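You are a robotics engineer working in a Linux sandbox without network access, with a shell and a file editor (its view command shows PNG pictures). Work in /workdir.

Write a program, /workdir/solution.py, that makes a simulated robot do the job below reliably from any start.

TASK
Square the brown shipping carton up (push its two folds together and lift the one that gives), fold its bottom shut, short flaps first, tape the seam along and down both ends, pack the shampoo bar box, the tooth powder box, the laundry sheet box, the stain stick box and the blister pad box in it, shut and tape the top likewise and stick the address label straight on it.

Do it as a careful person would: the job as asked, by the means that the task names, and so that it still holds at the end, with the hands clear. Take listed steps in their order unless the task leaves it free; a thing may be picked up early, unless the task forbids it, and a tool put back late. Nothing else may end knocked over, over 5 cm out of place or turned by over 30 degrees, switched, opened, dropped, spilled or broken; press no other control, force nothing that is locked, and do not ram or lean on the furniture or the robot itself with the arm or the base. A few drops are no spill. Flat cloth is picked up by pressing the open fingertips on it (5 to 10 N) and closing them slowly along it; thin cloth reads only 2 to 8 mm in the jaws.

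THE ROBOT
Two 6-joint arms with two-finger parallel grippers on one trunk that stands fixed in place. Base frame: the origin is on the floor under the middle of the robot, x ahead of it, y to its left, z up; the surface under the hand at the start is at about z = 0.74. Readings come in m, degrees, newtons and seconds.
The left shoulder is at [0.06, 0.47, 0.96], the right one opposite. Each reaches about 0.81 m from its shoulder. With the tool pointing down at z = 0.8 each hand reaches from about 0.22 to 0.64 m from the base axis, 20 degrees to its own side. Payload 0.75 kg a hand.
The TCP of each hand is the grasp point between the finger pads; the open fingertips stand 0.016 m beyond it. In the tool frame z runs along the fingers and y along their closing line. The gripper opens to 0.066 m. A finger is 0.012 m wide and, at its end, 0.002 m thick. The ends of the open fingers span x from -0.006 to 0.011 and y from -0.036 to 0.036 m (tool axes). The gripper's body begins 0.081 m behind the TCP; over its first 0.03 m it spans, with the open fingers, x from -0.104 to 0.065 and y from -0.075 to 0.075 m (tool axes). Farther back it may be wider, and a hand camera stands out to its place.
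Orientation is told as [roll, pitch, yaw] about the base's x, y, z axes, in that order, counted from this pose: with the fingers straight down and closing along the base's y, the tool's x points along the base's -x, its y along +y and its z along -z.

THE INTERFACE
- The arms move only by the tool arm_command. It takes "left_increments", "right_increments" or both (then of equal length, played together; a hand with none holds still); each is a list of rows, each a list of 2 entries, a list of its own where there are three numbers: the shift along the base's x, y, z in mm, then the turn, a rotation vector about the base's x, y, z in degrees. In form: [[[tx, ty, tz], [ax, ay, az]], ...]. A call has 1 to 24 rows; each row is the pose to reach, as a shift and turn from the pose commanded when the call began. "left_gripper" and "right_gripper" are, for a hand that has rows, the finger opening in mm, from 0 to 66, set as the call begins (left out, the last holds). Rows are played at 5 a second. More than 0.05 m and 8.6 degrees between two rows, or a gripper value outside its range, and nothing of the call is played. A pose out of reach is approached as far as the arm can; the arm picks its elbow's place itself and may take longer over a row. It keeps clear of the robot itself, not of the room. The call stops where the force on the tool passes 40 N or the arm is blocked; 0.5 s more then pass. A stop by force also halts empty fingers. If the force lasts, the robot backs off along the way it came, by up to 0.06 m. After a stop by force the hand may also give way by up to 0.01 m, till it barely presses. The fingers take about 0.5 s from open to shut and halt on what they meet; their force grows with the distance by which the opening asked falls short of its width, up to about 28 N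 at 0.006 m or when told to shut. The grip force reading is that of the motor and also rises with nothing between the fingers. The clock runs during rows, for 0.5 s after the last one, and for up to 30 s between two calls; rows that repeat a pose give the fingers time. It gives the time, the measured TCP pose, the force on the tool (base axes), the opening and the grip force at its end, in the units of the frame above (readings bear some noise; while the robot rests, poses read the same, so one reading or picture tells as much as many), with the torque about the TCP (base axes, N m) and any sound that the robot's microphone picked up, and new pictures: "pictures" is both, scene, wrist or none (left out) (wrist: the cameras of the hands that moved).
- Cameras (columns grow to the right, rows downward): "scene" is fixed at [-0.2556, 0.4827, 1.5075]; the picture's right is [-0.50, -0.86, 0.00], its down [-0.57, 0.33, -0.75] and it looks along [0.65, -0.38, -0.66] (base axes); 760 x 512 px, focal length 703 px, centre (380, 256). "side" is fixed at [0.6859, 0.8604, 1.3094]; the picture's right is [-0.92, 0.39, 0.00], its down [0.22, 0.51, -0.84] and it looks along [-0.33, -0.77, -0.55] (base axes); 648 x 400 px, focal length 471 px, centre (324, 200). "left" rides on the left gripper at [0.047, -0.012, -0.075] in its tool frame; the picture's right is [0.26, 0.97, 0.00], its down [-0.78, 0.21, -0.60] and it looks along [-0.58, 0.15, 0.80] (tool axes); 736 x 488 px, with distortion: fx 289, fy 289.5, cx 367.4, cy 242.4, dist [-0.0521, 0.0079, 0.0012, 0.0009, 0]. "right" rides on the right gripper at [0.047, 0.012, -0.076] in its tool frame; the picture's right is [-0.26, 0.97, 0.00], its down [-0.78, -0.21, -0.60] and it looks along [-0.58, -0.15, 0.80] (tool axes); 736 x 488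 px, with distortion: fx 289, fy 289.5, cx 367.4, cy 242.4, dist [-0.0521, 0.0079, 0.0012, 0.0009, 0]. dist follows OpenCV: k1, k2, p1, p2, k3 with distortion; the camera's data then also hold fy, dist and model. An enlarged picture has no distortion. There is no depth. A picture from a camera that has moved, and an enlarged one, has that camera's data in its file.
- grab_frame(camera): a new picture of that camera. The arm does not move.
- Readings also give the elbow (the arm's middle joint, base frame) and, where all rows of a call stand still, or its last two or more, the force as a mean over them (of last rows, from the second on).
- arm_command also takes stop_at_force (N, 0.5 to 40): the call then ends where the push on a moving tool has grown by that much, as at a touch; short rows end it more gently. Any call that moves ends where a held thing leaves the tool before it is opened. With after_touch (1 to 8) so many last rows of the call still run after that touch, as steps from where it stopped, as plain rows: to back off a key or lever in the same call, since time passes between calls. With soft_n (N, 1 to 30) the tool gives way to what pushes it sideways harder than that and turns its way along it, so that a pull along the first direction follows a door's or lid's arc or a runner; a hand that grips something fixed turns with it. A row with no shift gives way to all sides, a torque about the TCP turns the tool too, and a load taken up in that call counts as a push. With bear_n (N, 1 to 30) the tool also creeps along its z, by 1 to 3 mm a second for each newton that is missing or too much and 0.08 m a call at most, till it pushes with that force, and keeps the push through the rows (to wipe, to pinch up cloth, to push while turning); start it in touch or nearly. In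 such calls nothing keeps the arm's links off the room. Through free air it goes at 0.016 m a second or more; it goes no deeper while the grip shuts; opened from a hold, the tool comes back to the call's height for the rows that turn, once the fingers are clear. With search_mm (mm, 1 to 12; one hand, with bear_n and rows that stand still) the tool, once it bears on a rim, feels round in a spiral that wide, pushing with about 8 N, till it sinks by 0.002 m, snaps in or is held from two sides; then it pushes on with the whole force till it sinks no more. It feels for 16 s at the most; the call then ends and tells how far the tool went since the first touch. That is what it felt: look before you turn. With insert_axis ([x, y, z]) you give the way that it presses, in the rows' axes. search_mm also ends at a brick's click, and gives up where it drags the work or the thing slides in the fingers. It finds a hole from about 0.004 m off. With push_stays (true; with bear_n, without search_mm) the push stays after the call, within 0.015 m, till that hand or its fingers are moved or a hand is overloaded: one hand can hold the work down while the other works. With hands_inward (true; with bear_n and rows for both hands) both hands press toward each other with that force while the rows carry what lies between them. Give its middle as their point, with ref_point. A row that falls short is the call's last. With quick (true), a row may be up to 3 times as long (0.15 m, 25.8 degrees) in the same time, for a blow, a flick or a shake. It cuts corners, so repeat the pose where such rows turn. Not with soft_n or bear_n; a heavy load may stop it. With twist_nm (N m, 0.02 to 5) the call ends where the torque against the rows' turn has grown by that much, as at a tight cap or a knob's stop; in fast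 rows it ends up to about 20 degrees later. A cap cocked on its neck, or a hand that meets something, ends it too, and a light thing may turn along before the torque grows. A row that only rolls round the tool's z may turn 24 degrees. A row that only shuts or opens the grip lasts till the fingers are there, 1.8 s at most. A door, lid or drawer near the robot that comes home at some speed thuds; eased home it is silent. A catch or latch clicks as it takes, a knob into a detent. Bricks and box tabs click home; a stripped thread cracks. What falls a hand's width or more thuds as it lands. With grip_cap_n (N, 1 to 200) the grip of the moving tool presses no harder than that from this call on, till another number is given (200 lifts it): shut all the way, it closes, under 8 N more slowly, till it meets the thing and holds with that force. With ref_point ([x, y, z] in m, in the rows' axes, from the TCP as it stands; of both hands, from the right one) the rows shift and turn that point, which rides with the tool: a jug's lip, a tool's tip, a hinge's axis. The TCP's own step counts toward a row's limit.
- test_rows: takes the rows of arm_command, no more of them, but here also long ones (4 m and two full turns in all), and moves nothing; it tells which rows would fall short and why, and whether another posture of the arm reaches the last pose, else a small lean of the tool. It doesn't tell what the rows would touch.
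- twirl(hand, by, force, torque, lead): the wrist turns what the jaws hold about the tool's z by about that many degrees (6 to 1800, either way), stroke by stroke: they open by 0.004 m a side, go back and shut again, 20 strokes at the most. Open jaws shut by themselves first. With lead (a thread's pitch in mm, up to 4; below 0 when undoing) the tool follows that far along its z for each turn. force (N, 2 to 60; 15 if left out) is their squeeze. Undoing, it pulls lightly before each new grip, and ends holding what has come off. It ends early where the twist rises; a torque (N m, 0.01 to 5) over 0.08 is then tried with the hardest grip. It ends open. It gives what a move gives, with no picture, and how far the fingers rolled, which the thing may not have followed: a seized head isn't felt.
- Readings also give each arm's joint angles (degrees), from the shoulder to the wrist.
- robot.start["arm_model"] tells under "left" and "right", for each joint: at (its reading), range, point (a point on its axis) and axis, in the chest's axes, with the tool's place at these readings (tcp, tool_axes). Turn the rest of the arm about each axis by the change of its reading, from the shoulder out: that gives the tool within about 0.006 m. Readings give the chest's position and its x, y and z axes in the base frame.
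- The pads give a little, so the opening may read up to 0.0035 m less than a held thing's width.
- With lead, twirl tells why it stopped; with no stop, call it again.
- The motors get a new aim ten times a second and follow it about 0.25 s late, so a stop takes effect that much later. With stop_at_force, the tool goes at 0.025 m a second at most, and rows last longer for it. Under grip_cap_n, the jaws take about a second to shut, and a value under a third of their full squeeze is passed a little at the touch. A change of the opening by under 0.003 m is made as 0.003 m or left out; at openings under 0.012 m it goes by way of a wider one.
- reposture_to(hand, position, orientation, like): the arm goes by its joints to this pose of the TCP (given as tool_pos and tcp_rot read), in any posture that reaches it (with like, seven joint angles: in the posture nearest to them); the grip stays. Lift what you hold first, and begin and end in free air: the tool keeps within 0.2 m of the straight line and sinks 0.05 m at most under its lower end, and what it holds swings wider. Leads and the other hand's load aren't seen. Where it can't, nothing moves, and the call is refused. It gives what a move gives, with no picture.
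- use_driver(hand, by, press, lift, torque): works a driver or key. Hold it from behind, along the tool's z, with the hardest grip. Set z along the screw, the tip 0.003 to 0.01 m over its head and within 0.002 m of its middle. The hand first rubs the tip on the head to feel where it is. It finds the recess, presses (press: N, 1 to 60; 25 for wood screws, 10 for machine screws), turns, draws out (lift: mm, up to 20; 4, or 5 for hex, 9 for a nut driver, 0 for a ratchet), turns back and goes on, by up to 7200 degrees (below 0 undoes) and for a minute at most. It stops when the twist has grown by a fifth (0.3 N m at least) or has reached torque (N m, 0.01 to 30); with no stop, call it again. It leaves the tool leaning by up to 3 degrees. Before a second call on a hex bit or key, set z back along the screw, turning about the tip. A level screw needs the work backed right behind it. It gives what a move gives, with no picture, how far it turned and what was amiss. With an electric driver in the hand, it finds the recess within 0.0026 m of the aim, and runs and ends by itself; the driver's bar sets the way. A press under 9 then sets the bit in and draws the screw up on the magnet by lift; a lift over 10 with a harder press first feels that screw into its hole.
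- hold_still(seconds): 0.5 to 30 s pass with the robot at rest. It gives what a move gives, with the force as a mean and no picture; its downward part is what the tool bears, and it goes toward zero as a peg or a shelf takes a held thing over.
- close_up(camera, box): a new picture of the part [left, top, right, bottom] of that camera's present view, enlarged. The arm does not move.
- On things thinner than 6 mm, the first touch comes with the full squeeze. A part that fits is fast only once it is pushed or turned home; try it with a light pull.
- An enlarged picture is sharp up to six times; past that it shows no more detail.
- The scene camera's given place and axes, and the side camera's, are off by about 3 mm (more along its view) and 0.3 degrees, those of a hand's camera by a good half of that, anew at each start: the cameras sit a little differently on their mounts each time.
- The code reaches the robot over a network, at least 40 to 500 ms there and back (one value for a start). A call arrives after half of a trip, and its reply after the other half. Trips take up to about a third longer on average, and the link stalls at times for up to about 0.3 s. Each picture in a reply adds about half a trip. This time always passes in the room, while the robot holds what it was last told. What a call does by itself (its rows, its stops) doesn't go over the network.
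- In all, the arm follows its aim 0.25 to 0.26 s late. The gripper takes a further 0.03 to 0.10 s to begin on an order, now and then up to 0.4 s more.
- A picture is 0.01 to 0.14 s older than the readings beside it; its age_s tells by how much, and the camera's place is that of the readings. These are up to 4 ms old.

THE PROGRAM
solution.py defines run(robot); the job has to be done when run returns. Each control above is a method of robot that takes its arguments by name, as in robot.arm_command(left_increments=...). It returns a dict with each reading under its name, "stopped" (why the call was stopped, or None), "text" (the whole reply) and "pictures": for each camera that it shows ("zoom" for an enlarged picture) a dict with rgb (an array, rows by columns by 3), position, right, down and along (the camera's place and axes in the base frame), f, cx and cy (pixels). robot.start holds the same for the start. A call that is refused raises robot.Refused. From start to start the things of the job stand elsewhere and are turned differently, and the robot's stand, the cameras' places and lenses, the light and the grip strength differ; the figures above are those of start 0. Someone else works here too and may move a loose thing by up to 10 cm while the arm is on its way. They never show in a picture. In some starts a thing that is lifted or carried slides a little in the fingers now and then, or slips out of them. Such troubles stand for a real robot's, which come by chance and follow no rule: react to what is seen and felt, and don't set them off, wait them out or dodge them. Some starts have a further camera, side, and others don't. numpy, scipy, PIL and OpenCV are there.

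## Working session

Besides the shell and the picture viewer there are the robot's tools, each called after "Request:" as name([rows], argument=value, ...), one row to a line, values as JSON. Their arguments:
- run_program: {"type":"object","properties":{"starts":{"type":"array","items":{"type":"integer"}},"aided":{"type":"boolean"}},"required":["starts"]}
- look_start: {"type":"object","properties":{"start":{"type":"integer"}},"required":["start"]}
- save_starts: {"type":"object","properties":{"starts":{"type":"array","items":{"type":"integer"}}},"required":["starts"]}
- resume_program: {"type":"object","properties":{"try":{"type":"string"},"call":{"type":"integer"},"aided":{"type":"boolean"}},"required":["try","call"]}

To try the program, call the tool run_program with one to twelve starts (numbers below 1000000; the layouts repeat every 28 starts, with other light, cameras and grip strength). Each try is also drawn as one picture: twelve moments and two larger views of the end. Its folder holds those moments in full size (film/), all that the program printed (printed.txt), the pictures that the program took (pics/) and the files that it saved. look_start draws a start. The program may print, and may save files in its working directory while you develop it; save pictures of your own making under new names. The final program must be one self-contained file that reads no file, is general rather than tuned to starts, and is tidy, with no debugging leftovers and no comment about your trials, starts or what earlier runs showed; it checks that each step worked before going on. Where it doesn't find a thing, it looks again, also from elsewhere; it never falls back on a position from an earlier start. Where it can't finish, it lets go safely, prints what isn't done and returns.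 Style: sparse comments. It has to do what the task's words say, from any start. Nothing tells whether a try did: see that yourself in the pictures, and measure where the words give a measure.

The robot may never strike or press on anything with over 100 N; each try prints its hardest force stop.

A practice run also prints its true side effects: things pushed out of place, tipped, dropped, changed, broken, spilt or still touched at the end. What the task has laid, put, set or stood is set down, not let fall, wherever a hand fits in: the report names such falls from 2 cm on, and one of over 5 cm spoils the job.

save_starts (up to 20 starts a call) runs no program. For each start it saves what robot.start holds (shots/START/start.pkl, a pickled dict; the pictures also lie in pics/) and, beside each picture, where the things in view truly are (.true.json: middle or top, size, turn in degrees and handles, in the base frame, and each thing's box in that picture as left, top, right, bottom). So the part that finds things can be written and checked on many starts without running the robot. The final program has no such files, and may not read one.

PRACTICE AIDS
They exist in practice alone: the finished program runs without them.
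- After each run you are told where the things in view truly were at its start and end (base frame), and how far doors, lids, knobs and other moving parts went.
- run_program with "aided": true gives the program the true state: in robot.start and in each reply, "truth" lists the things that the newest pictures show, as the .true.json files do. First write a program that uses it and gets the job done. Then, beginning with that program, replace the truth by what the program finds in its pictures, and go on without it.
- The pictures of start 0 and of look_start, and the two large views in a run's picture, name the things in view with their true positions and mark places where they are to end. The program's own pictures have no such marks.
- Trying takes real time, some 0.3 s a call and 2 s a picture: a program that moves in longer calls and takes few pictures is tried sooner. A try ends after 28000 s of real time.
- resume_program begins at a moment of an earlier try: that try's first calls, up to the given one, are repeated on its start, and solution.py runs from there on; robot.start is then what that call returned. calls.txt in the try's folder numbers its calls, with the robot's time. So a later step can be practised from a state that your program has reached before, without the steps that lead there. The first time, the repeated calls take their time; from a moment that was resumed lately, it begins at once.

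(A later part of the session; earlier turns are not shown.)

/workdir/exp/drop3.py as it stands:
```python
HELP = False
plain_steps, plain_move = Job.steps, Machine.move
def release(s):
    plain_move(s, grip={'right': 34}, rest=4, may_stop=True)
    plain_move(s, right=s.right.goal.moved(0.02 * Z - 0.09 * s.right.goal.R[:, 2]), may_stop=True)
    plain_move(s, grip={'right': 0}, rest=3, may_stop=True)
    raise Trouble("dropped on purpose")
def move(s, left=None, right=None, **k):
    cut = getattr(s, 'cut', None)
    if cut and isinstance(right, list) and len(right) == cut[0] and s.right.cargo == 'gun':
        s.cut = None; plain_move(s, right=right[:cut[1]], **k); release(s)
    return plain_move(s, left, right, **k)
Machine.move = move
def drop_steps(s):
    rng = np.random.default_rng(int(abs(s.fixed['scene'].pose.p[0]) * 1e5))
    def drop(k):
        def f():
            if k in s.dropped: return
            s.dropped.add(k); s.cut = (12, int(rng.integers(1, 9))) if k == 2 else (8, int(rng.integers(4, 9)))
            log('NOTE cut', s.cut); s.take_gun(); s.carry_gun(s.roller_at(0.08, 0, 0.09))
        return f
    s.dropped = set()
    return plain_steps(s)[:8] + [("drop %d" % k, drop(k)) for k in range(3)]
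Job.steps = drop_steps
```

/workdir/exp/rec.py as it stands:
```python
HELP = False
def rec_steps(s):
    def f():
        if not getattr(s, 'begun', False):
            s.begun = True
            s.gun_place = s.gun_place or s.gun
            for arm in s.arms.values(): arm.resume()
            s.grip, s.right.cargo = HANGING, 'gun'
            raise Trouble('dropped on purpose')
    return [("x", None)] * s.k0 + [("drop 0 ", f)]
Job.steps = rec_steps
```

```bash
cd /workdir; cat src/f_things2.py; sed -n 1,60p src/f_things.py; cat exp/state.py exp/rec.py exp/drop3.py exp/dev.py; cat tools/mockall.sh
```

```text
class Carton:
    """The opened carton. Its x runs along the long walls, its z toward the upper flaps. Flap angles count inward."""

    def __init__(self, pose, corner=90.0, upper=OPEN, lower=OPEN):
        self.pose, self.corner, self.upper, self.lower, self.yaw = pose, corner, vec(*upper), vec(*lower), pose.yaw

    @property
    def standing(self):
        return self.pose.R[2, 2] > 0.9

    def but(self, **changes):
        return Carton(**{"pose": self.pose, "corner": self.corner, "upper": self.upper, "lower": self.lower, **changes})

    def opened(self, corner):
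        """The carton at another angle, with the front wall where it is."""
        (sin, cos), (was_sin, was_cos) = sincos(corner), sincos(self.corner)
        return self.but(pose=self.pose @ Pose(SHORT / 2 * vec(cos - was_cos, sin - was_sin, 0)), corner=corner)

    def hinge(self, k, end=1):
        """A flap's crease: x along it, y out of the carton, z along the unfolded flap."""
        sin, cos = sincos(self.corner)
        side = 1 if k in (RIGHT, BACK) else -1
        if k in (FRONT, BACK):
            p, out = side * SHORT / 2 * vec(cos, sin, 0) + end * HALF_LONG * Z, side * Y
        else:
            p, out = side * LONG / 2 * X + end * HALF_SHORT * Z, side * vec(sin, -cos, 0)
        return self.pose @ Pose(p, np.column_stack([end * out[1] * X - end * out[0] * Y, out, end * Z]))

    def flap(self, k, angle):
        return self.hinge(k) @ Pose((0, 0, 0), rot(X, angle))

    def blocks(self):
        plates = []
        for k, (length, half) in enumerate(((LONG, HALF_LONG), (SHORT, HALF_SHORT)) * 2):
            plates.append(Block((0, CARD / 2, -half), (length + CARD, CARD, 2 * half)).at(self.hinge(k)))
            for end, angle in ((1, self.upper[k]), (-1, self.lower[k])):
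                crease = self.hinge(k, end) @ Pose((0, CARD / 2, 0), rot(X, angle))
                plates.append(Block((0, 0, FLAP / 2), (length - 0.005, CARD, FLAP)).at(crease))
        return plates

    def hull(self):
        corners = self.pose.inv() @ np.vstack([b.corners() for b in self.blocks()])
        return Block((corners.min(0) + corners.max(0)) / 2, np.ptp(corners, axis=0)).at(self.pose)

    def resting(self):
        return self.but(pose=self.pose.moved((TABLE - min(b.corners()[:, 2].min() for b in self.blocks())) * Z))


def find_carton(views, guess, skew=3.0, flaps=4.0, others=()):
    """Fit the carton's place, its corner and its upper flaps, which may be off by about `skew` and `flaps` degrees."""
    def fitted(start):
        make = lambda x: start.but(pose=nudged(start.pose, x), corner=start.corner + x[3], upper=start.upper + x[4:]).resting()
        spread = np.r_[30, 30, 15, skew, np.zeros(4) + flaps]
        # The shadow at its foot is brown too, so those edges count little.
        fit = Fit(views, lambda x: make(x).blocks(), spread, CARDBOARD, 25, 0.015, foot=0.15)
        fit.carton = make(fit.x)
        return fit

    def tries():
        yield from map(fitted, (guess, *others))
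        if guess.standing:
            yield from (fitted(guess.but(upper=upper)) for upper in STAGES if np.abs(guess.upper - upper).max() > 15)
        elif skew > 10:
            yield from (fitted(guess.opened(corner)) for corner in (5, 20, 45, 70))
        blocks = guess.resting().blocks()
        points = Outline(blocks, CARDBOARD, 0.04).points(blocks) - guess.pose.p
        shifts = grid(*[np.arange(-0.135, 0.14, 0.015)] * 2, [0])
        turns = np.arange(-50, 51, 10)
        scores = [sum(CARDBOARD[v.kinds_at(shifts[:, None] + guess.pose.p + points @ rot(Z, turn).T)].sum(1) for v in views)
                  for turn in turns]
        k, n = np.unravel_index(np.argmax(scores), np.shape(scores))
        yield fitted(guess.but(pose=guess.pose.moved(shifts[n]).turned(Z, turns[k])))

    fit = best_of(tries(), 0.6, 60)
    return fit and fit.carton
LONG, SHORT, CARD = 0.24, 0.17, 0.0035
HALF_LONG, HALF_SHORT, FLAP, HALF = 0.051, 0.047, 0.086, 0.1366
TOP = HALF_LONG + CARD
FRONT, RIGHT, BACK, LEFT = range(4)
OPEN, SHORT_IN, LONG_IN, SPRUNG, SHUT = (0, 0, 0, 0), (0, 56, 0, 56), (30, 80, 30, 80), (52, 87, 52, 87), (90, 90, 90, 90)
STAGES = OPEN, SHORT_IN, LONG_IN, SPRUNG, SHUT
FLAT = Block((0, 0, 0.0062), (LONG + SHORT + 0.002, 2 * HALF - 0.002, 0.0085))
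BOXES = {"shampoo bar": (GREEN, (0.07, 0.05, 0.034)), "tooth powder": (TEAL, (0.07, 0.045, 0.036)),
         "laundry sheet": (BLUE, (0.1, 0.052, 0.03)), "stain stick": (YELLOW, (0.095, 0.034, 0.032)),
         "blister pad": (PINK, (0.08, 0.048, 0.026))}
GUN_LEVEL, LABEL_LEVEL = TABLE + 0.029, TABLE + 0.075
GUN = [Block((-0.0885, -0.016, 0.003), (0.13, 0.02, 0.032)), Block(level(0.1227, -0.026, 0.003, -44.6), (0.075, 0.004, 0.048))]
GUN += [Block(level(0.0356, 0.012, 0.003, a), (0.101, 0.02, 0.046)) for a in np.arange(0, 180, 22.5)]
ROLL = Block((0.0356, 0.012, 0.003), (0.07, 0.07, 0.046))
GUN_HULL = [Block((-0.0885, -0.016, 0), (0.13, 0.024, 0.044)), Block((0.0356, 0, 0), (0.1, 0.12, 0.058)),
            Block((0.12, -0.028, 0), (0.07, 0.07, 0.058))]
# On its side as it belongs, on the other side, on its back, and upright.
GUN_RESTS = [Pose((0, 0, z), rot(Y, -pitch) @ rot(X, roll))
             for roll, pitch, z in ((0, 0, 0), (180, 0, 0), (-90, 21, 0.019), (90, 7, 0.015))]
LABEL = Block((0, 0, 0), (0.114, 0.076, 0.0004))
FEEDER = Block((0.026, 0, -0.038), (0.118, 0.12, 0.075))
FEEDER_HULL = [FEEDER, Block((0, 0, -0.037), (0.116, 0.08, 0.076))]
CARDBOARD = weigh(([BROWN], 1), ([ORANGE], 0.8), ([BARE, WHITE], -1), ([GREEN, TEAL, BLUE, PINK], -0.7))
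GUN_COLOURS = weigh(([RED, ORANGE], 1), ([PINK], 0.5), ([BARE, WHITE], -1), ([BROWN], -0.7))


def nudged(pose, x):
    return Pose(pose.p + vec(x[0], x[1], 0) / 1000, rot(Z, x[2]) @ pose.R)


def place(views, blocks, weights, guess, reach=25, spacing=0.01):
    """Slide and turn a thing on the table till it fits the pictures."""
    fit = Fit(views, lambda x: [b.at(nudged(guess, x)) for b in blocks], vec(40, 40, 25), weights, reach, spacing)
    fit.pose = nudged(guess, fit.x)
    return fit


def best_of(fits, share=0.5, support=12):
    """The first of the fits that is plainly right, else the best one that will do."""
    best = None
    for fit in fits:
        if fit.share > share and fit.support >= support and fit.doubt[:2].max() < 9 and (not best or fit.share > best.share):
            best = fit
            if fit.share > 0.85:
                break
    return best


def kinds_over(views, block):
    return np.array([v.kinds_at(block.pose @ (grid(*[np.linspace(-0.48, 0.48, 6)] * 3) * block.size)) for v in views])


def share_of(views, block, *colours):
    """How much of the block shows these colours, where it is in sight."""
    kinds = kinds_over(views, block)
    return np.isin(kinds, colours).sum() / (np.sum(kinds < DARK) + 10)


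def find_flat(views):
    """The flat carton's middle, its x toward the fold that gives. That is the end farther from the slots of the upper face."""
STATES = {(0.2107, 1.0256, 1.7543): {'arms': {'left': {'name': 'left', 'foot': ('Block', {'pose': ('Pose', {'p': ('arr', [0.06, 0.4699, 0.8899999999999999]), 'R': ('arr', [[1.0, 0.0, 0.0], [0.0, 1.0, 0.0], [0.0, 0.0, 1.0]])}), 'size': ('arr', [0.2, 0.16, 0.12])}), 'offset': ('arr', [-0.1898657577148637, -0.4018638128571504, -0.22170996839128443, 2.450459148997873, -0.7236036784549328, 1.8873584361065654]), 'drift': ('arr', [0.027296540462732083, 0.29505619289847723, -0.48285096401539307, -0.05157245656325769, 0.363206421187148, -0.14812626941190055]), 'bias': ('arr', [-2.5053501856211856e-08, 5.394082430454178e-08, -6.96245928717841e-08, 2.3223073984642597e-08, 6.961965969909257e-08, -4.5973487295798785e-08]), 'way': ('arr', [-1.0, -1.0, -1.0, -0.9999999999996447, 1.0, 1.0]), 'push': ('arr', [0.0, 0.0, 0.0]), 'point': ('arr', [0.0075, 0.0, 0.016]), 'cargo': None, 'load': [], 'held': [], 'goal': ('Pose', {'p': ('arr', [0.30988291626587916, 0.2799730288455443, 1.0868595912125647]), 'R': ('arr', [[0.7676014243862774, -0.4921776628411776, 0.41054744120546427], [0.05535554736966668, -0.5872487837967871, -0.8075113802941725], [0.6385325494096306, 0.6425729640510799, -0.42352823898182634]])}), 'aim': ('arr', [9.872290119046458, -34.30403093388357, 137.81598214346766, 66.24323315797925, 52.140598641546006, 136.01026853910565]), 'sent': ('Pose', {'p': ('arr', [0.30794192606553683, 0.28128867392336754, 1.088660916464999]), 'R': ('arr', [[0.7401423115474779, -0.5357493081294828, 0.4064013256572105], [0.007327016037682834, -0.597897902331897, -0.801538778365153], [0.6724103460634299, 0.5962304732449515, -0.4386040917284763]])}), 'unsure':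 False}, 'right': {'name': 'right', 'foot': ('Block', {'pose': ('Pose', {'p': ('arr', [0.06, -0.47009999999999996, 0.8899999999999999]), 'R': ('arr', [[1.0, 0.0, 0.0], [0.0, 1.0, 0.0], [0.0, 0.0, 1.0]])}), 'size': ('arr', [0.2, 0.16, 0.12])}), 'offset': ('arr', [-2.041353729456586, -1.0825953389788723, 0.38314748916636215, 4.961135467886094, 0.7874628106728097, 2.4331256898689633]), 'drift': ('arr', [0.05145282685504076, -0.14236927477991157, 0.1531734849891439, 0.08160747526355559, -0.030621270399322838, -0.23871151051393194]), 'bias': ('arr', [6.208901379561976e-08, -8.653290572369695e-08, 4.2294303237212975e-08, 1.295402640770902e-07, 3.7438752381226516e-08, -2.900204306185521e-07]), 'way': ('arr', [-1.0, -1.0, 1.0, 0.9999999999996447, 1.0, 1.0]), 'push': ('arr', [0.0, 0.0, 0.0]), 'point': ('arr', [0.0, 0.0, 0.0]), 'cargo': None, 'load': [], 'held': [], 'goal': ('Pose', {'p': ('arr', [0.3100247885153657, -0.27997552426768435, 1.0869724979521376]), 'R': ('arr', [[-0.8661632090068544, -0.49206072565511366, -0.08739300676089996], [-0.40445908253086016, 0.5874723132272301, 0.7009202035536867], [-0.2935543321452483, 0.6424581881019259, -0.7078653336755145]])}), 'aim': ('arr', [12.657106645015904, -15.056075723636404, 112.26260181698663, 40.59780905886456, 81.81345899671521, -29.458964377950544]), 'sent': ('Pose', {'p': ('arr', [0.31042099664593337, -0.2817511840976713, 1.0815409409863646]), 'R': ('arr', [[-0.8216801308128895, -0.5638948157130501, -0.08285167131236647], [-0.47432853629961375, 0.5959672273026495, 0.6479471457094766], [-0.3159971554922203, 0.5717042074299722, -0.75716583185435]])}), 'unsure': False}}, 'own': {'stopped': None, 'rips': 0, 'tables': {'left': ('arr', [193.16453552246094, 185.71852111816406, 161.02487182617188]), 'right': ('arr', [219.249267578125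, 207.6696319580078, 172.30079650878906]), 'scene': ('arr', [193.80006408691406, 185.97816467285156, 161.9257354736328]), 'side': ('arr', [215.63975524902344, 219.8645782470703, 198.1593475341797])}, 'mounts': {'left': ('Pose', {'p': ('arr', [0.0008972787015822805, 0.001234322972498407, -0.0002956967801387625]), 'R': ('arr', [[0.9999998856893199, 0.0003650694708733613, 0.0003087808749605568], [-0.00036445791596695045, 0.9999979767685896, -0.0019782894517529673], [-0.0003095024633087598, 0.0019781766879791783, 0.9999979955105992]])}), 'right': ('Pose', {'p': ('arr', [-0.0014846851445383363, 0.0016158305106076696, -0.002605613057999162]), 'R': ('arr', [[0.9999993698929913, -0.0010797271011719072, 0.0003072507240222348], [0.0010804833669790835, 0.9999963609566962, -0.002471968660521695], [-0.00030458055436751174, 0.002472299082213717, 0.9999968974791541]])}), 'scene': ('Pose', {'p': ('arr', [0.000270551330741889, -0.0003821457020793631, 0.005799360448863463]), 'R': ('arr', [[0.9999998205673789, -0.00023038236161412417, 0.0005529820768921627], [0.00022797890686071786, 0.9999905453714377, 0.0043424870008500205], [-0.0005539772810625568, -0.004342360153416793, 0.9999904184628321]])}), 'side': ('Pose', {'p': ('arr', [0.0012556417349753315, 0.0003012045114639169, -0.00039101986587879764]), 'R': ('arr', [[0.9999979436179279, 0.001964131537652935, 0.000504922982499545], [-0.00196558459842004, 0.999993881813524, 0.002893581294222767], [-0.0004992365190098256, -0.0028945678127518604, 0.9999956861107329]])})}, 'boxes': {'shampoo bar': ('Block', {'pose': ('Pose', {'p': ('arr', [0.3921214890505674, 0.42760145656814835, 0.757]), 'R': ('arr', [[-0.9245750130667589, -0.38100005933411935, 0.0], [0.3810000593341194, -0.9245750130667589, 0.0], [0.0, 0.0, 1.0]])}), 'size': ('arr', [0.07, 0.05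, 0.034])}), 'tooth powder': ('Block', {'pose': ('Pose', {'p': ('arr', [0.4614086250949437, 0.5812288946718553, 0.758]), 'R': ('arr', [[0.7748795671396511, -0.6321088960214581, 0.0], [0.6321088960214581, 0.7748795671396512, 0.0], [0.0, 0.0, 1.0]])}), 'size': ('arr', [0.07, 0.045, 0.036])}), 'laundry sheet': ('Block', {'pose': ('Pose', {'p': ('arr', [0.5362880422845396, 0.48249593556073944, 0.755]), 'R': ('arr', [[0.999647806991775, -0.026537934669727557, 0.0], [0.026537934669727557, 0.9996478069917751, 0.0], [0.0, 0.0, 1.0]])}), 'size': ('arr', [0.1, 0.052, 0.03])}), 'stain stick': ('Block', {'pose': ('Pose', {'p': ('arr', [0.4632300482454982, 0.28071151239590253, 0.756]), 'R': ('arr', [[0.9087103239879031, 0.41742729555911917, 0.0], [-0.4174272955591192, 0.9087103239879031, 0.0], [0.0, 0.0, 1.0]])}), 'size': ('arr', [0.095, 0.034, 0.032])}), 'blister pad': ('Block', {'pose': ('Pose', {'p': ('arr', [0.4980741784460875, 0.36171512627065533, 0.753]), 'R': ('arr', [[0.9695072425172676, 0.24506265873560595, 0.0], [-0.24506265873560595, 0.9695072425172676, 0.0], [0.0, 0.0, 1.0]])}), 'size': ('arr', [0.08, 0.048, 0.026])})}, 'zones': [('Block', {'pose': ('Pose', {'p': ('arr', [0.3529910832935309, -0.05360401462867441, 0.7462]), 'R': ('arr', [[-0.05105531077761315, 0.9986958271873381, 0.0], [-0.9986958271873381, -0.05105531077761315, 0.0], [0.0, 0.0, 1.0]])}), 'size': ('arr', [0.41200000000000003, 0.2712, 0.0085])}), ('Block', {'pose': ('Pose', {'p': ('arr', [0.3572433124701482, -0.040203010971505804, 0.7462]), 'R': ('arr', [[-0.038298769078160676, 0.9992663330099228, 0.0], [-0.9992663330099228, -0.03829876907816067, 0.0], [0.0, 0.0, 1.0]])}), 'size': ('arr', [0.41200000000000003, 0.2712, 0.0085])}), ('Block', {'pose': ('Pose', {'p': ('arr', [0.36149554164676545, -0.026802007314337205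, 0.7462]), 'R': ('arr', [[-0.025535982579311146, 0.9996739036274326, 0.0], [-0.9996739036274326, -0.02553598257931115, 0.0], [0.0, 0.0, 1.0]])}), 'size': ('arr', [0.41200000000000003, 0.2712, 0.0085])}), ('Block', {'pose': ('Pose', {'p': ('arr', [0.3657477708233827, -0.013401003657168606, 0.7462]), 'R': ('arr', [[-0.012769032315086063, 0.9999184725835084, 0.0], [-0.9999184725835084, -0.01276903231508606, 0.0], [0.0, 0.0, 1.0]])}), 'size': ('arr', [0.41200000000000003, 0.2712, 0.0085])}), ('Block', {'pose': ('Pose', {'p': ('arr', [0.37, 0.0, 0.7462]), 'R': ('arr', [[1.571034938025542e-12, 1.0, 0.0], [-1.0, 1.5710330296155153e-12, 0.0], [0.0, 0.0, 1.0]])}), 'size': ('arr', [0.41200000000000003, 0.2712, 0.0085])}), ('Block', {'pose': ('Pose', {'p': ('arr', [0.3699999999996544, 0.22, 0.74]), 'R': ('arr', [[1.5710268121845538e-12, 1.0, 0.0], [-1.0, 1.5710268121845538e-12, 0.0], [0.0, 0.0, 1.0]])}), 'size': ('arr', [0.05, 0.09, 0.1])}), ('Block', {'pose'...
< truncated lines 135-171 >
import json, pickle, time, sys, base64, copy, traceback
from scipy.optimize import least_squares
T0 = time.time()
LOG = open('log.txt', 'w')
HELP, UNTIL, STATES = True, None, {}
def log(*a):
    print(*a, file=LOG, flush=True)
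np.set_printoptions(precision=4, suppress=True, linewidth=200)
def r1(v, k=1): return np.round(np.array(v) * k, 1).tolist()
def r0(v, k=1): return np.round(np.array(v) * k).astype(int).tolist()
def brief(o):
    if isinstance(o, tuple): return 'share %.2f' % o[3]
    p = getattr(o, 'pose', o)
    return '%s/%.0f' % (r0(p.p, 1000), p.yaw) + (' corner %.0f flaps %s' % (o.corner, r0(o.upper)) if isinstance(o, Carton) else '')
def caller():
    f = sys._getframe(2)
    while f.f_code.co_name in ('move', 'both', 'swing', 'settle', 'feel', 'unwind', 'carry_gun', '<lambda>', 'watch'): f = f.f_back
    return '%s:%d' % (f.f_code.co_name, f.f_lineno - f.f_code.co_firstlineno)
class Spy:
    def __init__(s, robot): s.r = robot; s.start = robot.start; s.Refused = robot.Refused; s.n = 0; s.truth = {}; s.age = {}; s.last = robot.start; s.note(robot.start)
    def note(s, r):
        for t in r.get('truth') or []:
            k = t['name'].replace('brown shipping carton', 'C').strip(); s.truth[k] = t; s.age[k] = s.n
        if 'left_tool_pos' in r: s.last = r
    def __getattr__(s, name):
        def f(**k):
            r = getattr(s.r, name)(**k); s.n += 1; s.note(r)
            return r
        return f
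class Dev(Job):
    def __init__(s, robot):
        spy = Spy(robot)
        if STATES:
            spy.start = dict(robot.start, pictures={c: spy.grab_frame(camera=c)['pictures'][c] for c in ('scene', 'side')})
        super().__init__(spy); s.truth = s.robot.truth; s.states = {}; s.err = vec(0, 0, 0); s.cases = []; s.k0 = 0
        for name in ('find_flat', 'find_carton', 'find_box', 'find_gun', 'find_label', 'calibrate', 'find_held_gun'): globals()[name] = s.checked(name, globals()[name])
        held = find_held_label
        def told(view, pinch):
            got = held(view, pinch); log('  held label', got and (r0(got[0], 1000), r1(got[1]))); s.keep('find_held_label', [view], (pinch,), {}, None)
            return got
        globals()['find_held_label'] = told
        plain = share_of
        def logged(views, block, *colours):
            got = plain(views, block, *colours); who = sys._getframe(1).f_code.co_name
            if who in ('still_there', 'take_gun', 'is_labelled', 'line_up_label'): log('  share', who, '%.2f' % got)
            return got
        globals()['share_of'] = logged
        if STATES: s.thaw(STATES[min(STATES, key=lambda k: norm(s.fixed['scene'].pose.p - k))])
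    def freeze(s):
        arms = {h: {k: v for k, v in vars(a).items() if k not in ('chain', 'told', 'q', 'width', 'force')} for h, a in s.arms.items()}
        own = {k: v for k, v in vars(s).items() if k not in ('robot', 'arms', 'left', 'right', 'fixed', 'states', 'cases', 'truth', 'bare', 'last_view')}
        def plain(v):
            if isinstance(v, (Pose, Block, Carton)): return (type(v).__name__, plain(vars(v)))
            if isinstance(v, np.ndarray): return ('arr', v.tolist())
            if isinstance(v, dict): return {k: plain(x) for k, x in v.items()}
            if isinstance(v, (list, tuple)): return [plain(x) for x in v]
            return v.item() if isinstance(v, np.generic) else v
        bare = base64.b64encode(np.packbits(s.bare)).decode() if hasattr(s, 'bare') else None
        return plain(dict(arms=arms, own=own, n=s.robot.n, truth=s.truth, bare=bare, cam=s.fixed['scene'].pose.p))
    def thaw(s, state):
        def back(v):
            if isinstance(v, tuple):
                if v[0] == 'arr': return np.array(v[1])
                o = object.__new__(globals()[v[0]]); vars(o).update(back(v[1])); return o
            if isinstance(v, dict): return {k: back(x) for k, x in v.items()}
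            return [back(x) for x in v] if isinstance(v, list) else v
        state = back(state)
        for h, a in s.arms.items(): vars(a).update(state['arms'][h])
        vars(s).update(state['own']); s.robot.n += state['n']
        if state['bare']: s.bare = np.unpackbits(np.frombuffer(base64.b64decode(state['bare']), np.uint8))[:len(Plan.XS) * len(Plan.YS)].reshape(len(Plan.XS), -1) > 0
        for k, v in state['truth'].items(): s.truth.setdefault(k, v); s.robot.age.setdefault(k, 0)
    def steps(s):
        all = super().steps()
        def wrapped(k, what, step):
            def f():
                s.k0 = k; s.states[s.robot.n] = s.freeze()
                log('==== [%d] %d %s t=%.0f rt=%.0f' % (s.robot.n, k, what, s.robot.last['t'], time.time() - T0)); s.done()
                try: step()
                except (Trouble, s.robot.Refused) as e:
                    log('!!!! [%d] %s: %s' % (s.robot.n, what, str(e)[:200])); raise
            return f
        return [(what, wrapped(k, what, step)) for k, (what, step) in enumerate(all)][s.k0:UNTIL]
    def show(s, tag='', hands=HANDS):
        r = s.robot.last
        out = '[%d] %s %s' % (s.robot.n, tag, r.get('stopped') or '')
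        for h in hands:
            a = s.arms[h]; p = a.pose
            out += ' | %s %s d=%s r=%s F=%s w=%.1f q=%s' % (h[0], r0(p.p, 1000), r1(-a.lag, 1000), r1(rotvec(p.R @ a.goal.R.T)), r0(r[h + '_ft_force']), a.width * 1000, r0(a.q))
        out += ' # ' + s.state()
        if s.right.cargo == 'gun': out += s.t_roller()
        extra = [l for l in r['text'].split('\n') if l and not l.startswith(('left_', 'right_', 'chest', 't:', 'stop', 'truth')) and 'joints allow' not in l]
        if extra: out += ' || ' + ' | '.join(extra)[:200]
        log(out.replace(', ', ' '))
    def move(s, left=None, right=None, **k):
        try: return super().move(left, right, **k)
        finally: s.show(caller(), [h for h, p in zip(HANDS, (left, right)) if p is not None or h in (k.get('grip') or {}) or h in (k.get('push') or {})])
    def is_packed(s, name):
        got = super().is_packed(name); v = s.last_view; t = s.truth.get(name + ' box'); C = s.carton.pose
        floor = C @ grid(np.arange(-0.115, 0.116, 0.003), np.arange(-0.08, 0.081, 0.003), [-0.01])
        p = t and C.inv() @ (np.array(t['centre']) + s.err); want = bool(t and abs(p[0]) < 0.12 and abs(p[1]) < 0.085)
        log('  packed', name, got, np.bincount(v.kinds_at(floor), minlength=12).tolist(), t and (r0(p, 1000), t['yaw'], t.get('tilt')), 'BAD' * bool(got != want))
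        return want if HELP and t else got
    def tape_wall(s, rise):
        before = s.rips; super().tape_wall(rise); log('  wall rips', s.rips - before)
    def see_tape(s):
        got = super().see_tape(); log('NOTE' if got.any() and sys._getframe(1).f_lineno - sys._getframe(1).f_code.co_firstlineno > 10 else ' ', 'tape', ''.join('#.'[int(b)] for b in got))
        return got
    def pull_in(s, arm, name, far):
        log('NOTE pull', name, arm.name, r0(s.boxes[name].pose.p, 1000), r0(far, 1000)); super().pull_in(arm, name, far)
    def recover(s, before):
        log('==== [%d] %d recover t=%.0f rt=%.0f' % (s.robot.n, s.k0, s.robot.last['t'], time.time() - T0)); s.look(hands=())
        try: super().recover(before)
        except (Trouble, s.robot.Refused) as e:
            log('!!!! [%d] recover: %s' % (s.robot.n, str(e)[:200])); raise
    def picture(s, *a, **k):
        v = super().picture(*a, **k); v.n = s.robot.n; s.last_view = v
        return v
    def state(s):
        T = s.truth; end = 'top' if s.k0 > 12 else 'bottom'
        out = 'f=' + '/'.join('%.0f' % T['C %s %s flap' % (k, end)]['now'] if 'C %s %s flap' % (k, end) in T else '?' for k in ('front', 'right', 'back', 'left'))
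        if 'C left wall' in T: out += ' c=%.0f' % T['C left wall']['now']
        if 'C' in T: t = T['C']; out += ' C=%s/%d/%d' % (r0(t['centre'], 1000), t['yaw'], t.get('tilt', 0))
        return out
    def true_flat(s):
        th = s.truth
        if 'C' in th and s.robot.age['C'] >= s.robot.n - 6 or 'C left wall' not in th: t = th['C']; F = level(*t['centre'][:2], 0.74, t['yaw'])
        else: t = th['C left wall']; R = rot(Z, heading(t['axis']) + 90); F = Pose(vec(*t['centre'][:2], 0.74) + 0.035 * R[:, 0], R)
        return F @ Pose((0.085, 0, 0))
    def true_carton(s, guess):
        T = {k: t for k, t in s.truth.items() if s.robot.age[k] > s.robot.n - 4}; names = ['front', 'right', 'back', 'left']
        th = next((t['now'] if 'back' not in k else 180 - t['now'] for k, t in T.items() if k.endswith('wall')), s.truth['C left wall']['now'])
        best = None
        for S in (np.eye(3), rot(Z, 180), rot(X, 180), rot(Y, 180)):
            def make(x): return Carton(Pose(guess.pose.p + x[:3], from_rotvec(x[3:]) @ guess.pose.R @ S), th)
            def res(x):
                c, out = make(x), []
                for k, n in enumerate(names):
                    t = T.get('C' if k == 0 else 'C %s wall' % n)
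                    if t: out += list(c.hinge(k) @ vec(0, CARD / 2, -(HALF_SHORT if k % 2 else HALF_LONG)) - t['centre'])
                    for end, w in ((1, 'bottom'), (-1, 'top')):
                        t = T.get('C %s %s flap' % (n, w))
                        if t: out += list(c.hinge(k, end) @ Pose((0, CARD / 2, 0), rot(X, t['now'])) @ vec(0, 0, FLAP / 2) - t['centre'])
                return np.r_[out, x[3:] * 1e-4]
            f = least_squares(res, np.zeros(6), x_scale=[.001] * 3 + [1] * 3, max_nfev=8)
            if best is None or f.cost < best[0].cost: best = f, make(f.x), S
        f, c, S = best
        ang = {e: [s.truth.get('C %s %s flap' % (n, w), {'now': 0})['now'] for n in names] for e, w in ((1, 'bottom'), (-1, 'top'))}
        order = [(0, -1, 0), (1, 0, 0), (0, 1, 0), (-1, 0, 0)]
        perm = [order.index(tuple(np.rint(S @ o).astype(int))) for o in order]; e = int(round(S[2, 2]))
        return Carton(Pose(c.pose.p, c.pose.R @ S), th if e > 0 else 180 - th, np.array(ang[e])[perm], np.array(ang[-e])[perm])
    def checked(s, name, f):
        def g(views, *a, **k):
            t0 = time.process_time(); got = f(views, *a, **k); dt = time.process_time() - t0
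            want, what, T = None, name, s.truth
            if not T: log('  see', name, 'NONE' if not got else brief(got)); s.keep(name, views if isinstance(views, list) else [views], a[:2], k, None) if name != 'calibrate' else None; return got
            if name == 'calibrate':
                F = s.true_flat(); s.err = (got[0].p - F.p)
                log('  cal', r1(s.err, 1000), r1(got[0].yaw - F.yaw), 'share %.2f' % got[3], [r1(o) for o in got[1].values()]); s.keep(name, views, (None, a[1]), k, F)
                return got
            if name == 'find_held_gun':
                want = s.true_held(); s.keep(name, [views], a, k, want)
                tell = lambda H: '%s/%.0f/%.0f' % (r0(H.p, 1000), np.degrees(np.arctan2(-H.R[0, 0], H.R[2, 0])), np.degrees(np.arcsin(H.R[1, 0])))
                e = got and want and a[0].R @ (got @ ROLLER - want @ ROLLER)
                log('  see held', got and tell(got), 'true', want and tell(want), 'roller err', got and want and r0(e, 1000), '%.1fs' % dt)
                return want if HELP and want and (not got or norm(e) > 0.015) else got
            if name == 'find_flat': want = s.true_flat()
            if name == 'find_carton': want = s.true_carton(a[0])
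            if name == 'find_gun' and 'red tape gun' in T: t = T['red tape gun']; want = level(*t['centre'], t['yaw'])
            if name == 'find_label' and 'address label' in T: t = T['address label']; want = level(*t['centre'], t['yaw'] + 90)
            if name == 'find_box':
                what = k.get('name') or a[0]; t = T.get(what + ' box'); near = a[1] if len(a) > 1 else None
                if t: want = Block(level(*t['centre'], t['yaw'] + (180 if near and abs(wrap(t['yaw'] - near.pose.yaw)) > 90 else 0)), BOXES[what][1])
            s.keep(name, views, a[:2], k, want)
            if want is None: log('  see', what, 'no truth', bool(got)); return got
            want = copy.copy(want); P = lambda o: getattr(o, 'pose', o)
            if isinstance(want, Pose): want = want.moved(s.err)
            else: want.pose = want.pose.moved(s.err)
            out = '  see %s %s/%.0f ' % (what, r0(P(want).p, 1000), P(want).yaw); bad = not got
            if got:
                d, turn = P(got).p - P(want).p, wrap(P(got).yaw - P(want).yaw, 180 if name == 'find_box' else 360)
                out += 'err %s/%.1f' % (r1(d, 1000), turn); bad = norm(d) > 0.015 or abs(turn) > 8
                if name == 'find_carton': out += ' corner %.0f(%.0f) flaps %s(%s)' % (got.corner, want.corner, r0(got.upper), r0(want.upper))
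            log(out, 'BAD' if got and bad else 'NONE' if bad else '', '%.1fs' % dt)
            return want if bad and HELP and (name != 'find_carton' or norm(rotvec(want.pose.R.T @ a[0].pose.R) * (abs(a[0].pose.R[2]) < 0.5)) < 15) else got
        return g
    def keep(s, name, views, a, k, want):
        def plain(v):
            if isinstance(v, (Pose, Block, Carton)): return (type(v).__name__, {k: plain(x) for k, x in vars(v).items()})
            if isinstance(v, dict): return {k: plain(x) for k, x in v.items()}
            return [plain(x) for x in v] if isinstance(v, (list, tuple)) else v
        meta = [{k: plain(x) for k, x in vars(v).items() if k in ('n', 'name', 'pose', 'slack', 'table', 'hidden', 'q', 'mount')} for v in views]
        s.cases.append(dict(f=name, step=s.k0, views=meta, a=plain(a), k=plain(k), want=plain(want), err=s.err, truth=dict(s.truth)))
    def done(s):
        pickle.dump(s.states, open('states.pkl', 'wb')); pickle.dump(s.cases, open('cases.pkl', 'wb'))
    def t_roller(s):
        g = s.truth.get('red tape gun')
        if not g or s.robot.age['red tape gun'] < s.robot.n or not s.carton: return ''
        H = s.true_held(); L = s.carton.pose.inv() @ s.right.pose @ H
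        return ' held=%s/%.0f/%.0f roller=%s' % (r0(H.p, 1000), np.degrees(np.arctan2(-H.R[0, 0], H.R[2, 0])), np.degrees(np.arcsin(H.R[1, 0])), r0(L @ ROLLER - TOP * Z, 1000))
    def true_held(s):
        g = s.truth.get('red tape gun')
        if not g or s.robot.age['red tape gun'] < s.robot.n - 4: return None
        P = s.right.pose; c = P.inv() @ (np.array(g['centre']) + s.err); a = P.R.T @ unit(np.array(g['centre']) - g['handles'][0])
        dip, side = np.degrees(np.arctan2(-a[0], a[2])), np.degrees(np.arcsin(a[1])) - 9.9
        return Pose(c, aim(toward(0, dip), Y).T @ rot(Z, side))
def run(robot):
    d = Dev(robot)
    try: d.work()
    except Exception: log(traceback.format_exc()); print('CRASH')
    finally: d.states[d.robot.n] = d.freeze(); d.done(); log('end', d.robot.n, d.robot.last['t'], time.time() - T0)
#!/bin/bash
cd /workdir; export OMP_NUM_THREADS=1 OPENBLAS_NUM_THREADS=1
(python tools/mock.py $(seq 0 2 27) > /tmp/a.txt 2>&1 &  python tools/mock.py $(seq 1 2 27) > /tmp/b.txt 2>&1; wait); cat /tmp/a.txt /tmp/b.txt | sed -e 's/| calls.*//' -e 's/roll_over:[0-9]*r gun 4;\?//g' | grep -v '^ *$' | cut -c1-${1:-500}
```

```bash
cd /workdir; cat exp/rec.py exp/drop3.py exp/until.py exp/nohelp.py; cat tools/st.sh tools/gunlog.sh tools/fl.sh; ls runs | tail -15
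```

```text
HELP = False
def rec_steps(s):
    def f():
        if not getattr(s, 'begun', False):
            s.begun = True
            s.gun_place = s.gun_place or s.gun
            for arm in s.arms.values(): arm.resume()
            s.grip, s.right.cargo = HANGING, 'gun'
            raise Trouble('dropped on purpose')
    return [("x", None)] * s.k0 + [("drop 0 ", f)]
Job.steps = rec_steps
HELP = False
plain_steps, plain_move = Job.steps, Machine.move
def release(s):
    plain_move(s, grip={'right': 34}, rest=4, may_stop=True)
    plain_move(s, right=s.right.goal.moved(0.02 * Z - 0.09 * s.right.goal.R[:, 2]), may_stop=True)
    plain_move(s, grip={'right': 0}, rest=3, may_stop=True)
    raise Trouble("dropped on purpose")
def move(s, left=None, right=None, **k):
    cut = getattr(s, 'cut', None)
    if cut and isinstance(right, list) and len(right) == cut[0] and s.right.cargo == 'gun':
        s.cut = None; plain_move(s, right=right[:cut[1]], **k); release(s)
    return plain_move(s, left, right, **k)
Machine.move = move
def drop_steps(s):
    rng = np.random.default_rng(int(abs(s.fixed['scene'].pose.p[0]) * 1e5))
    def drop(k):
        def f():
            if k in s.dropped: return
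            s.dropped.add(k); s.cut = (12, int(rng.integers(1, 9))) if k == 2 else (8, int(rng.integers(4, 9)))
            log('NOTE cut', s.cut); s.take_gun(); s.carry_gun(s.roller_at(0.08, 0, 0.09))
        return f
    s.dropped = set()
    return plain_steps(s)[:8] + [("drop %d" % k, drop(k)) for k in range(3)]
Job.steps = drop_steps
UNTIL = 3
HELP = False
#!/bin/bash
# st.sh RUN START STEP [width] [sed]: the log of a step
cd /workdir; awk -v k=$3 '/^====/{on=($3==k)} on' runs/$(printf %03d $1)_start$2/log.txt | sed -e 's/stopped in row \([0-9]* (.\).*measured one/STOP \1/' -e 's/ r=\[[^]]*\]//g' -e 's/ q=\[[^]]*\]//g' -e 's/  */ /g' -e "${5:-s/# f=[^ ]* c=[0-9]* C=[^/]*[^ ]*//}" | cut -c1-${4:-200}
#!/bin/bash
# gunlog.sh RUN STARTS: what became of a dropped gun
cd /workdir; r=$(printf %03d $1); shift
for s in "$@"; do echo "--- $s"; sed -n '/ drop 0 /,$p' runs/${r}_start$s/log.txt | grep -a -E "NOTE cut|^!!!!|see find_gun|topple_gun:1[0-9]+ .*STOP|topple_gun:14|put_gun:14|take_gun:13" \
| sed -E -e 's/NOTE cut (.*)/\ncut\1/' -e 's/!!!! \[([0-9]+)\] [^:]*: (the arms were stopped: |the tape gun )?(.{0,32}).*/!\1 \3;/' -e 's/ *see find_gun (\[[^]]*\]\/-?[0-9]*) (err (\[[^]]*\])\/([-0-9.]*))? *(BAD|NONE)?.*/\1\5/' -e 's/.*topple_gun.*/TOPPLE/' -e 's/.*put_gun.*/PUT/' -e 's/.*take_gun.*w=([0-9]*).*/GRIP\1/' -e 's/, /,/g' -e 's/!([0-9]*) dropped on purpose;/@\1/' | uniq | tr '\n' ' ' | sed 's/ cut/\ncut/g'; echo; done
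#!/bin/bash
cd /workdir; d=$(ls -d runs/*_start$1 | tail -1); grep -a "^\[\|NOTE\|see\|!!!\|Error" $d/log.txt | sed -e 's/ r=\[[^]]*\]//g' -e 's/ q=\[[^]]*\]//g' -e 's/ w=[0-9.]*//g' | cut -c1-200
079_start47
079_start52
079_start54
080_start47
081_start28
081_start33
081_start36
081_start37
081_start39
081_start41
081_start42
081_start45
081_start47
081_start52
082_start33
```

```bash
cd /workdir; sed -n 120,190p src/f_things.py
```

```text
        rolled = np.isin(kinds, roll).sum() / (np.sum(kinds != UNSEEN) + 10)
        fit.share *= red > 0.55 and rolled > 0.25 and abs(lowest - TABLE) < 0.02
        return fit

    def lying(guess):
        return checked(place(views, GUN, weights, guess))

    def leaning(guess):
        at = lambda x: Pose(guess.p + x[:3] / 1000, from_rotvec(x[3:]) @ guess.R)
        fit = Fit(views, lambda x: [b.at(at(x)) for b in GUN], np.full(6, 25.0), weights, 25, 0.01)
        fit.pose, fit.share = at(fit.x), fit.share ** 2
        return checked(fit)

    def tries():
        if near:
            yield lying(near) if near.R[2, 2] > 0.999 else leaning(near)
        handle = find_handle(views)
        for rest in GUN_RESTS[:None if fell else 1] if handle else ():
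            yield from (lying(handle.turned(Z, turn) @ rest.moved(-(rest @ GUN[0].pose.p) * (1, 1, 0))) for turn in (0, 180))
        for x, y, yaw in Plan.search(Plan.evidence(views, weights, GUN_LEVEL + 0.015), GUN, np.arange(-180, 180, 10), 3):
            yield lying(level(x, y, GUN_LEVEL, yaw))
        for pitch in (0, 15, 30, 45) * fell:
            handle = find_handle(views, 0.24 * sincos(pitch)[0])
            for turn, spin in grid((0, 180), range(0, 360, 45)) if handle else ():
                yield leaning(handle.turned(Z, turn) @ Pose((0, 0, 0), rot(Y, pitch) @ rot(X, spin)) @ GUN[0].pose.inv())

    fit = best_of(tries(), 0.36, 20)
    return fit and fit.pose


def find_label(views, near=None):
    """The label's middle, its x pointing from the free end into the dark blue feeder."""
    feeder = [DARK, BLUE]

    def fitted(guess):
        steep = [v for v in views if v.steepness(guess.p) > 0.4] or views
        fit = place(steep, [LABEL], weigh(([WHITE], 1), (feeder, -1), ([BARE], -0.7)), guess, 15, 0.006)
        rim = np.vstack([grid(np.linspace(-0.015, 0.07, 8), (-0.05, 0.05), [0]),
                         grid([0.072], np.linspace(-0.04, 0.04, 8), [0])])
        around = np.concatenate([v.kinds_at(fit.pose @ rim) for v in steep])
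        fit.share *= np.isin(around, feeder).sum() > 0.7 * np.sum(around != UNSEEN)
        return fit

    def tries():
        if near:
            yield fitted(near)
        evidence = Plan.evidence(views, weigh((range(DARK), 0.2), ([WHITE], 1), (feeder, -1)), LABEL_LEVEL)
        for x, y, yaw in Plan.search(evidence, [LABEL], np.arange(-180, 180, 10), 4, FEEDER):
            yield fitted(level(x, y, LABEL_LEVEL, yaw))

    fit = best_of(tries(), 0.55)
    return fit and fit.pose


def find_table(views, least):
    """A frame on the table's front edge whose x points onto the table, and how far the table runs to the left of it."""
    spots = Plan.spots(TABLE)
    plans = [(v.sample(v.logs, v.project(spots)), v.kinds_at(spots) == BARE) for v in views]

    def rims(axis, way):
        onward = lambda chart, cells: np.roll(chart, -way * cells, axis)
        return sum(np.clip(np.linalg.norm(onward(logs, 1) - onward(logs, -1), axis=2) - 0.06, 0, 0.25)
                   * onward(bare, 2) * onward(bare, 5) * (onward(logs[..., 1], -2) > 3.6) for logs, bare in plans)

    front, line = rims(0, 1), grid([0], np.arange(-0.55, 0.55, 0.008), [0])
    edge = max((level(x, 0, TABLE, yaw) for x in np.arange(0.14, 0.4, 0.004) for yaw in range(-12, 13)),
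               key=lambda e: Plan.read(front, e @ line).sum())
    ys = np.arange(min(least, 0.75), 0.78, 0.004)
    lanes = edge @ grid(np.arange(0.02, 0.45, 0.008), ys, [0])
    ends = np.median(Plan.read(cv2.dilate(rims(1, -1), np.ones((1, 5))), lanes).reshape(-1, len(ys)), 0)
    return edge, ys[ends.argmax()] if ends.max() > 0.05 else ys[-1]
```

```bash
cd /workdir; for d in runs/07[45]_start* runs/079_start* runs/081_start*; do [ -f $d/log.txt ] && echo "$(basename $d) $(awk '/^====/{on=($3==4||$3==5)} on' $d/log.txt | grep -a 'see find_carton' | sed -E 's/.*corner ([0-9()]*) flaps (\[[^]]*\]).*/\1 \2/' | tr -d ' ' | tr '\n' ' ')"; done | cut -c1-160
```

```text
074_start154647 72[1,2,2,-1] 88[-1,57,-1,56] 
074_start163615 72[1,3,2,3] 88[-1,58,0,55] 
074_start227676 72[0,1,2,0] 87[-1,57,0,57] 
074_start281701 71[0,3,3,0] 87[-1,58,1,57] 
074_start301472 73[0,1,1,0] 88[-1,58,-1,58] 
074_start364486 72[1,3,1,1] 87[-1,55,-1,58] 
074_start534443 73[0,3,2,0] 88[-2,57,0,54] 
074_start58770 73[1,2,2,0] 88[-1,58,-1,56] 
074_start636315 72[1,2,2,-1] 87[-1,57,0,58] 
074_start701609 74[1,2,1,-1] 88[0,55,-1,57] 
074_start73932 72[1,3,3,2] 87[-1,58,-1,56] 
074_start89367 75[1,1,0,-1] 87[0,57,-1,57] 
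075_start143913 72[1,2,3,0] 87[-1,57,-1,58] 
075_start207493 73[1,1,1,0] 88[90,90,91,90] 
075_start348851 72[1,2,2,1] 87[-1,56,0,58] 
075_start419644 71[1,1,3,1] 88[-1,58,-1,57] 
075_start480916 71[1,3,1,-1] 87[-1,58,0,58] 
075_start556407 73[1,2,3,2] 88[-1,58,0,57] 
075_start612805 72[1,1,2,2] 89[0,58,-1,55] 
075_start731125 71[1,1,2,-1] 87[-1,55,0,56] 
075_start784061 72[1,1,2,0] 88[-1,57,-1,57] 
075_start872655 73[1,1,2,0] 87[-1,58,-1,56] 
075_start926056 70[0,3,3,0] 86[-1,58,0,57] 
075_start95920 71[1,0,1,0] 87[-1,56,-1,56] 
079_start28 71(72)[0,1,1,3] 87(88)[-1,57,-1,58] 
079_start29 73(72)[0,2,3,1] 88(87)[-1,57,0,55] 
079_start30 73(74)[-1,1,1,0] 87(88)[-1,57,-1,59] 
079_start37 72(73)[1,2,2,0] 87(88)[-1,57,-1,56] 
079_start41 72(73)[0,0,1,1] 88(87)[-1,56,0,57] 
079_start42 72(73)[0,1,2,-1] 87(88)[-1,56,-1,56] 
079_start45 71(72)[1,1,1,-1] 87(88)[-1,56,-2,57] 
079_start47 74(76)[1,1,0,-1] 87(88)[-1,56,0,58] 
079_start52 71(72)[0,2,2,0] 87(88)[-1,55,-1,58] 
079_start54 72(73)[1,3,2,0] 87(88)[-1,56,-1,57] 
081_start28 72(73)[0,1,2,3] 87(87)[-1,57,-1,56] 
081_start33 70(72)[0,2,2,-1] seefind_carton[346,-8,876]/-80NONE1.0s 83(79)[-9,37,-2,56] 
081_start36 72(73)[0,1,1,3] 88(88)[-1,57,-1,58] 
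081_start37 73(73)[0,2,3,0] 87(87)[-1,57,-1,56] 
081_start39 72(73)[0,1,2,2] 88(87)[-1,57,-1,57] 
081_start41 72(73)[0,1,1,0] 88(88)[-1,56,0,57] 
081_start42 72(72)[0,1,1,-1] 87(88)[-1,56,-1,58] 
081_start45 71(72)[1,1,1,-1] 87(88)[-1,56,-1,57] 
081_start47 72(73)[1,2,3,0] 86(88)[-1,57,0,57] 
081_start52 70(72)[0,2,1,0] 87(87)[-1,56,-1,56] 
```

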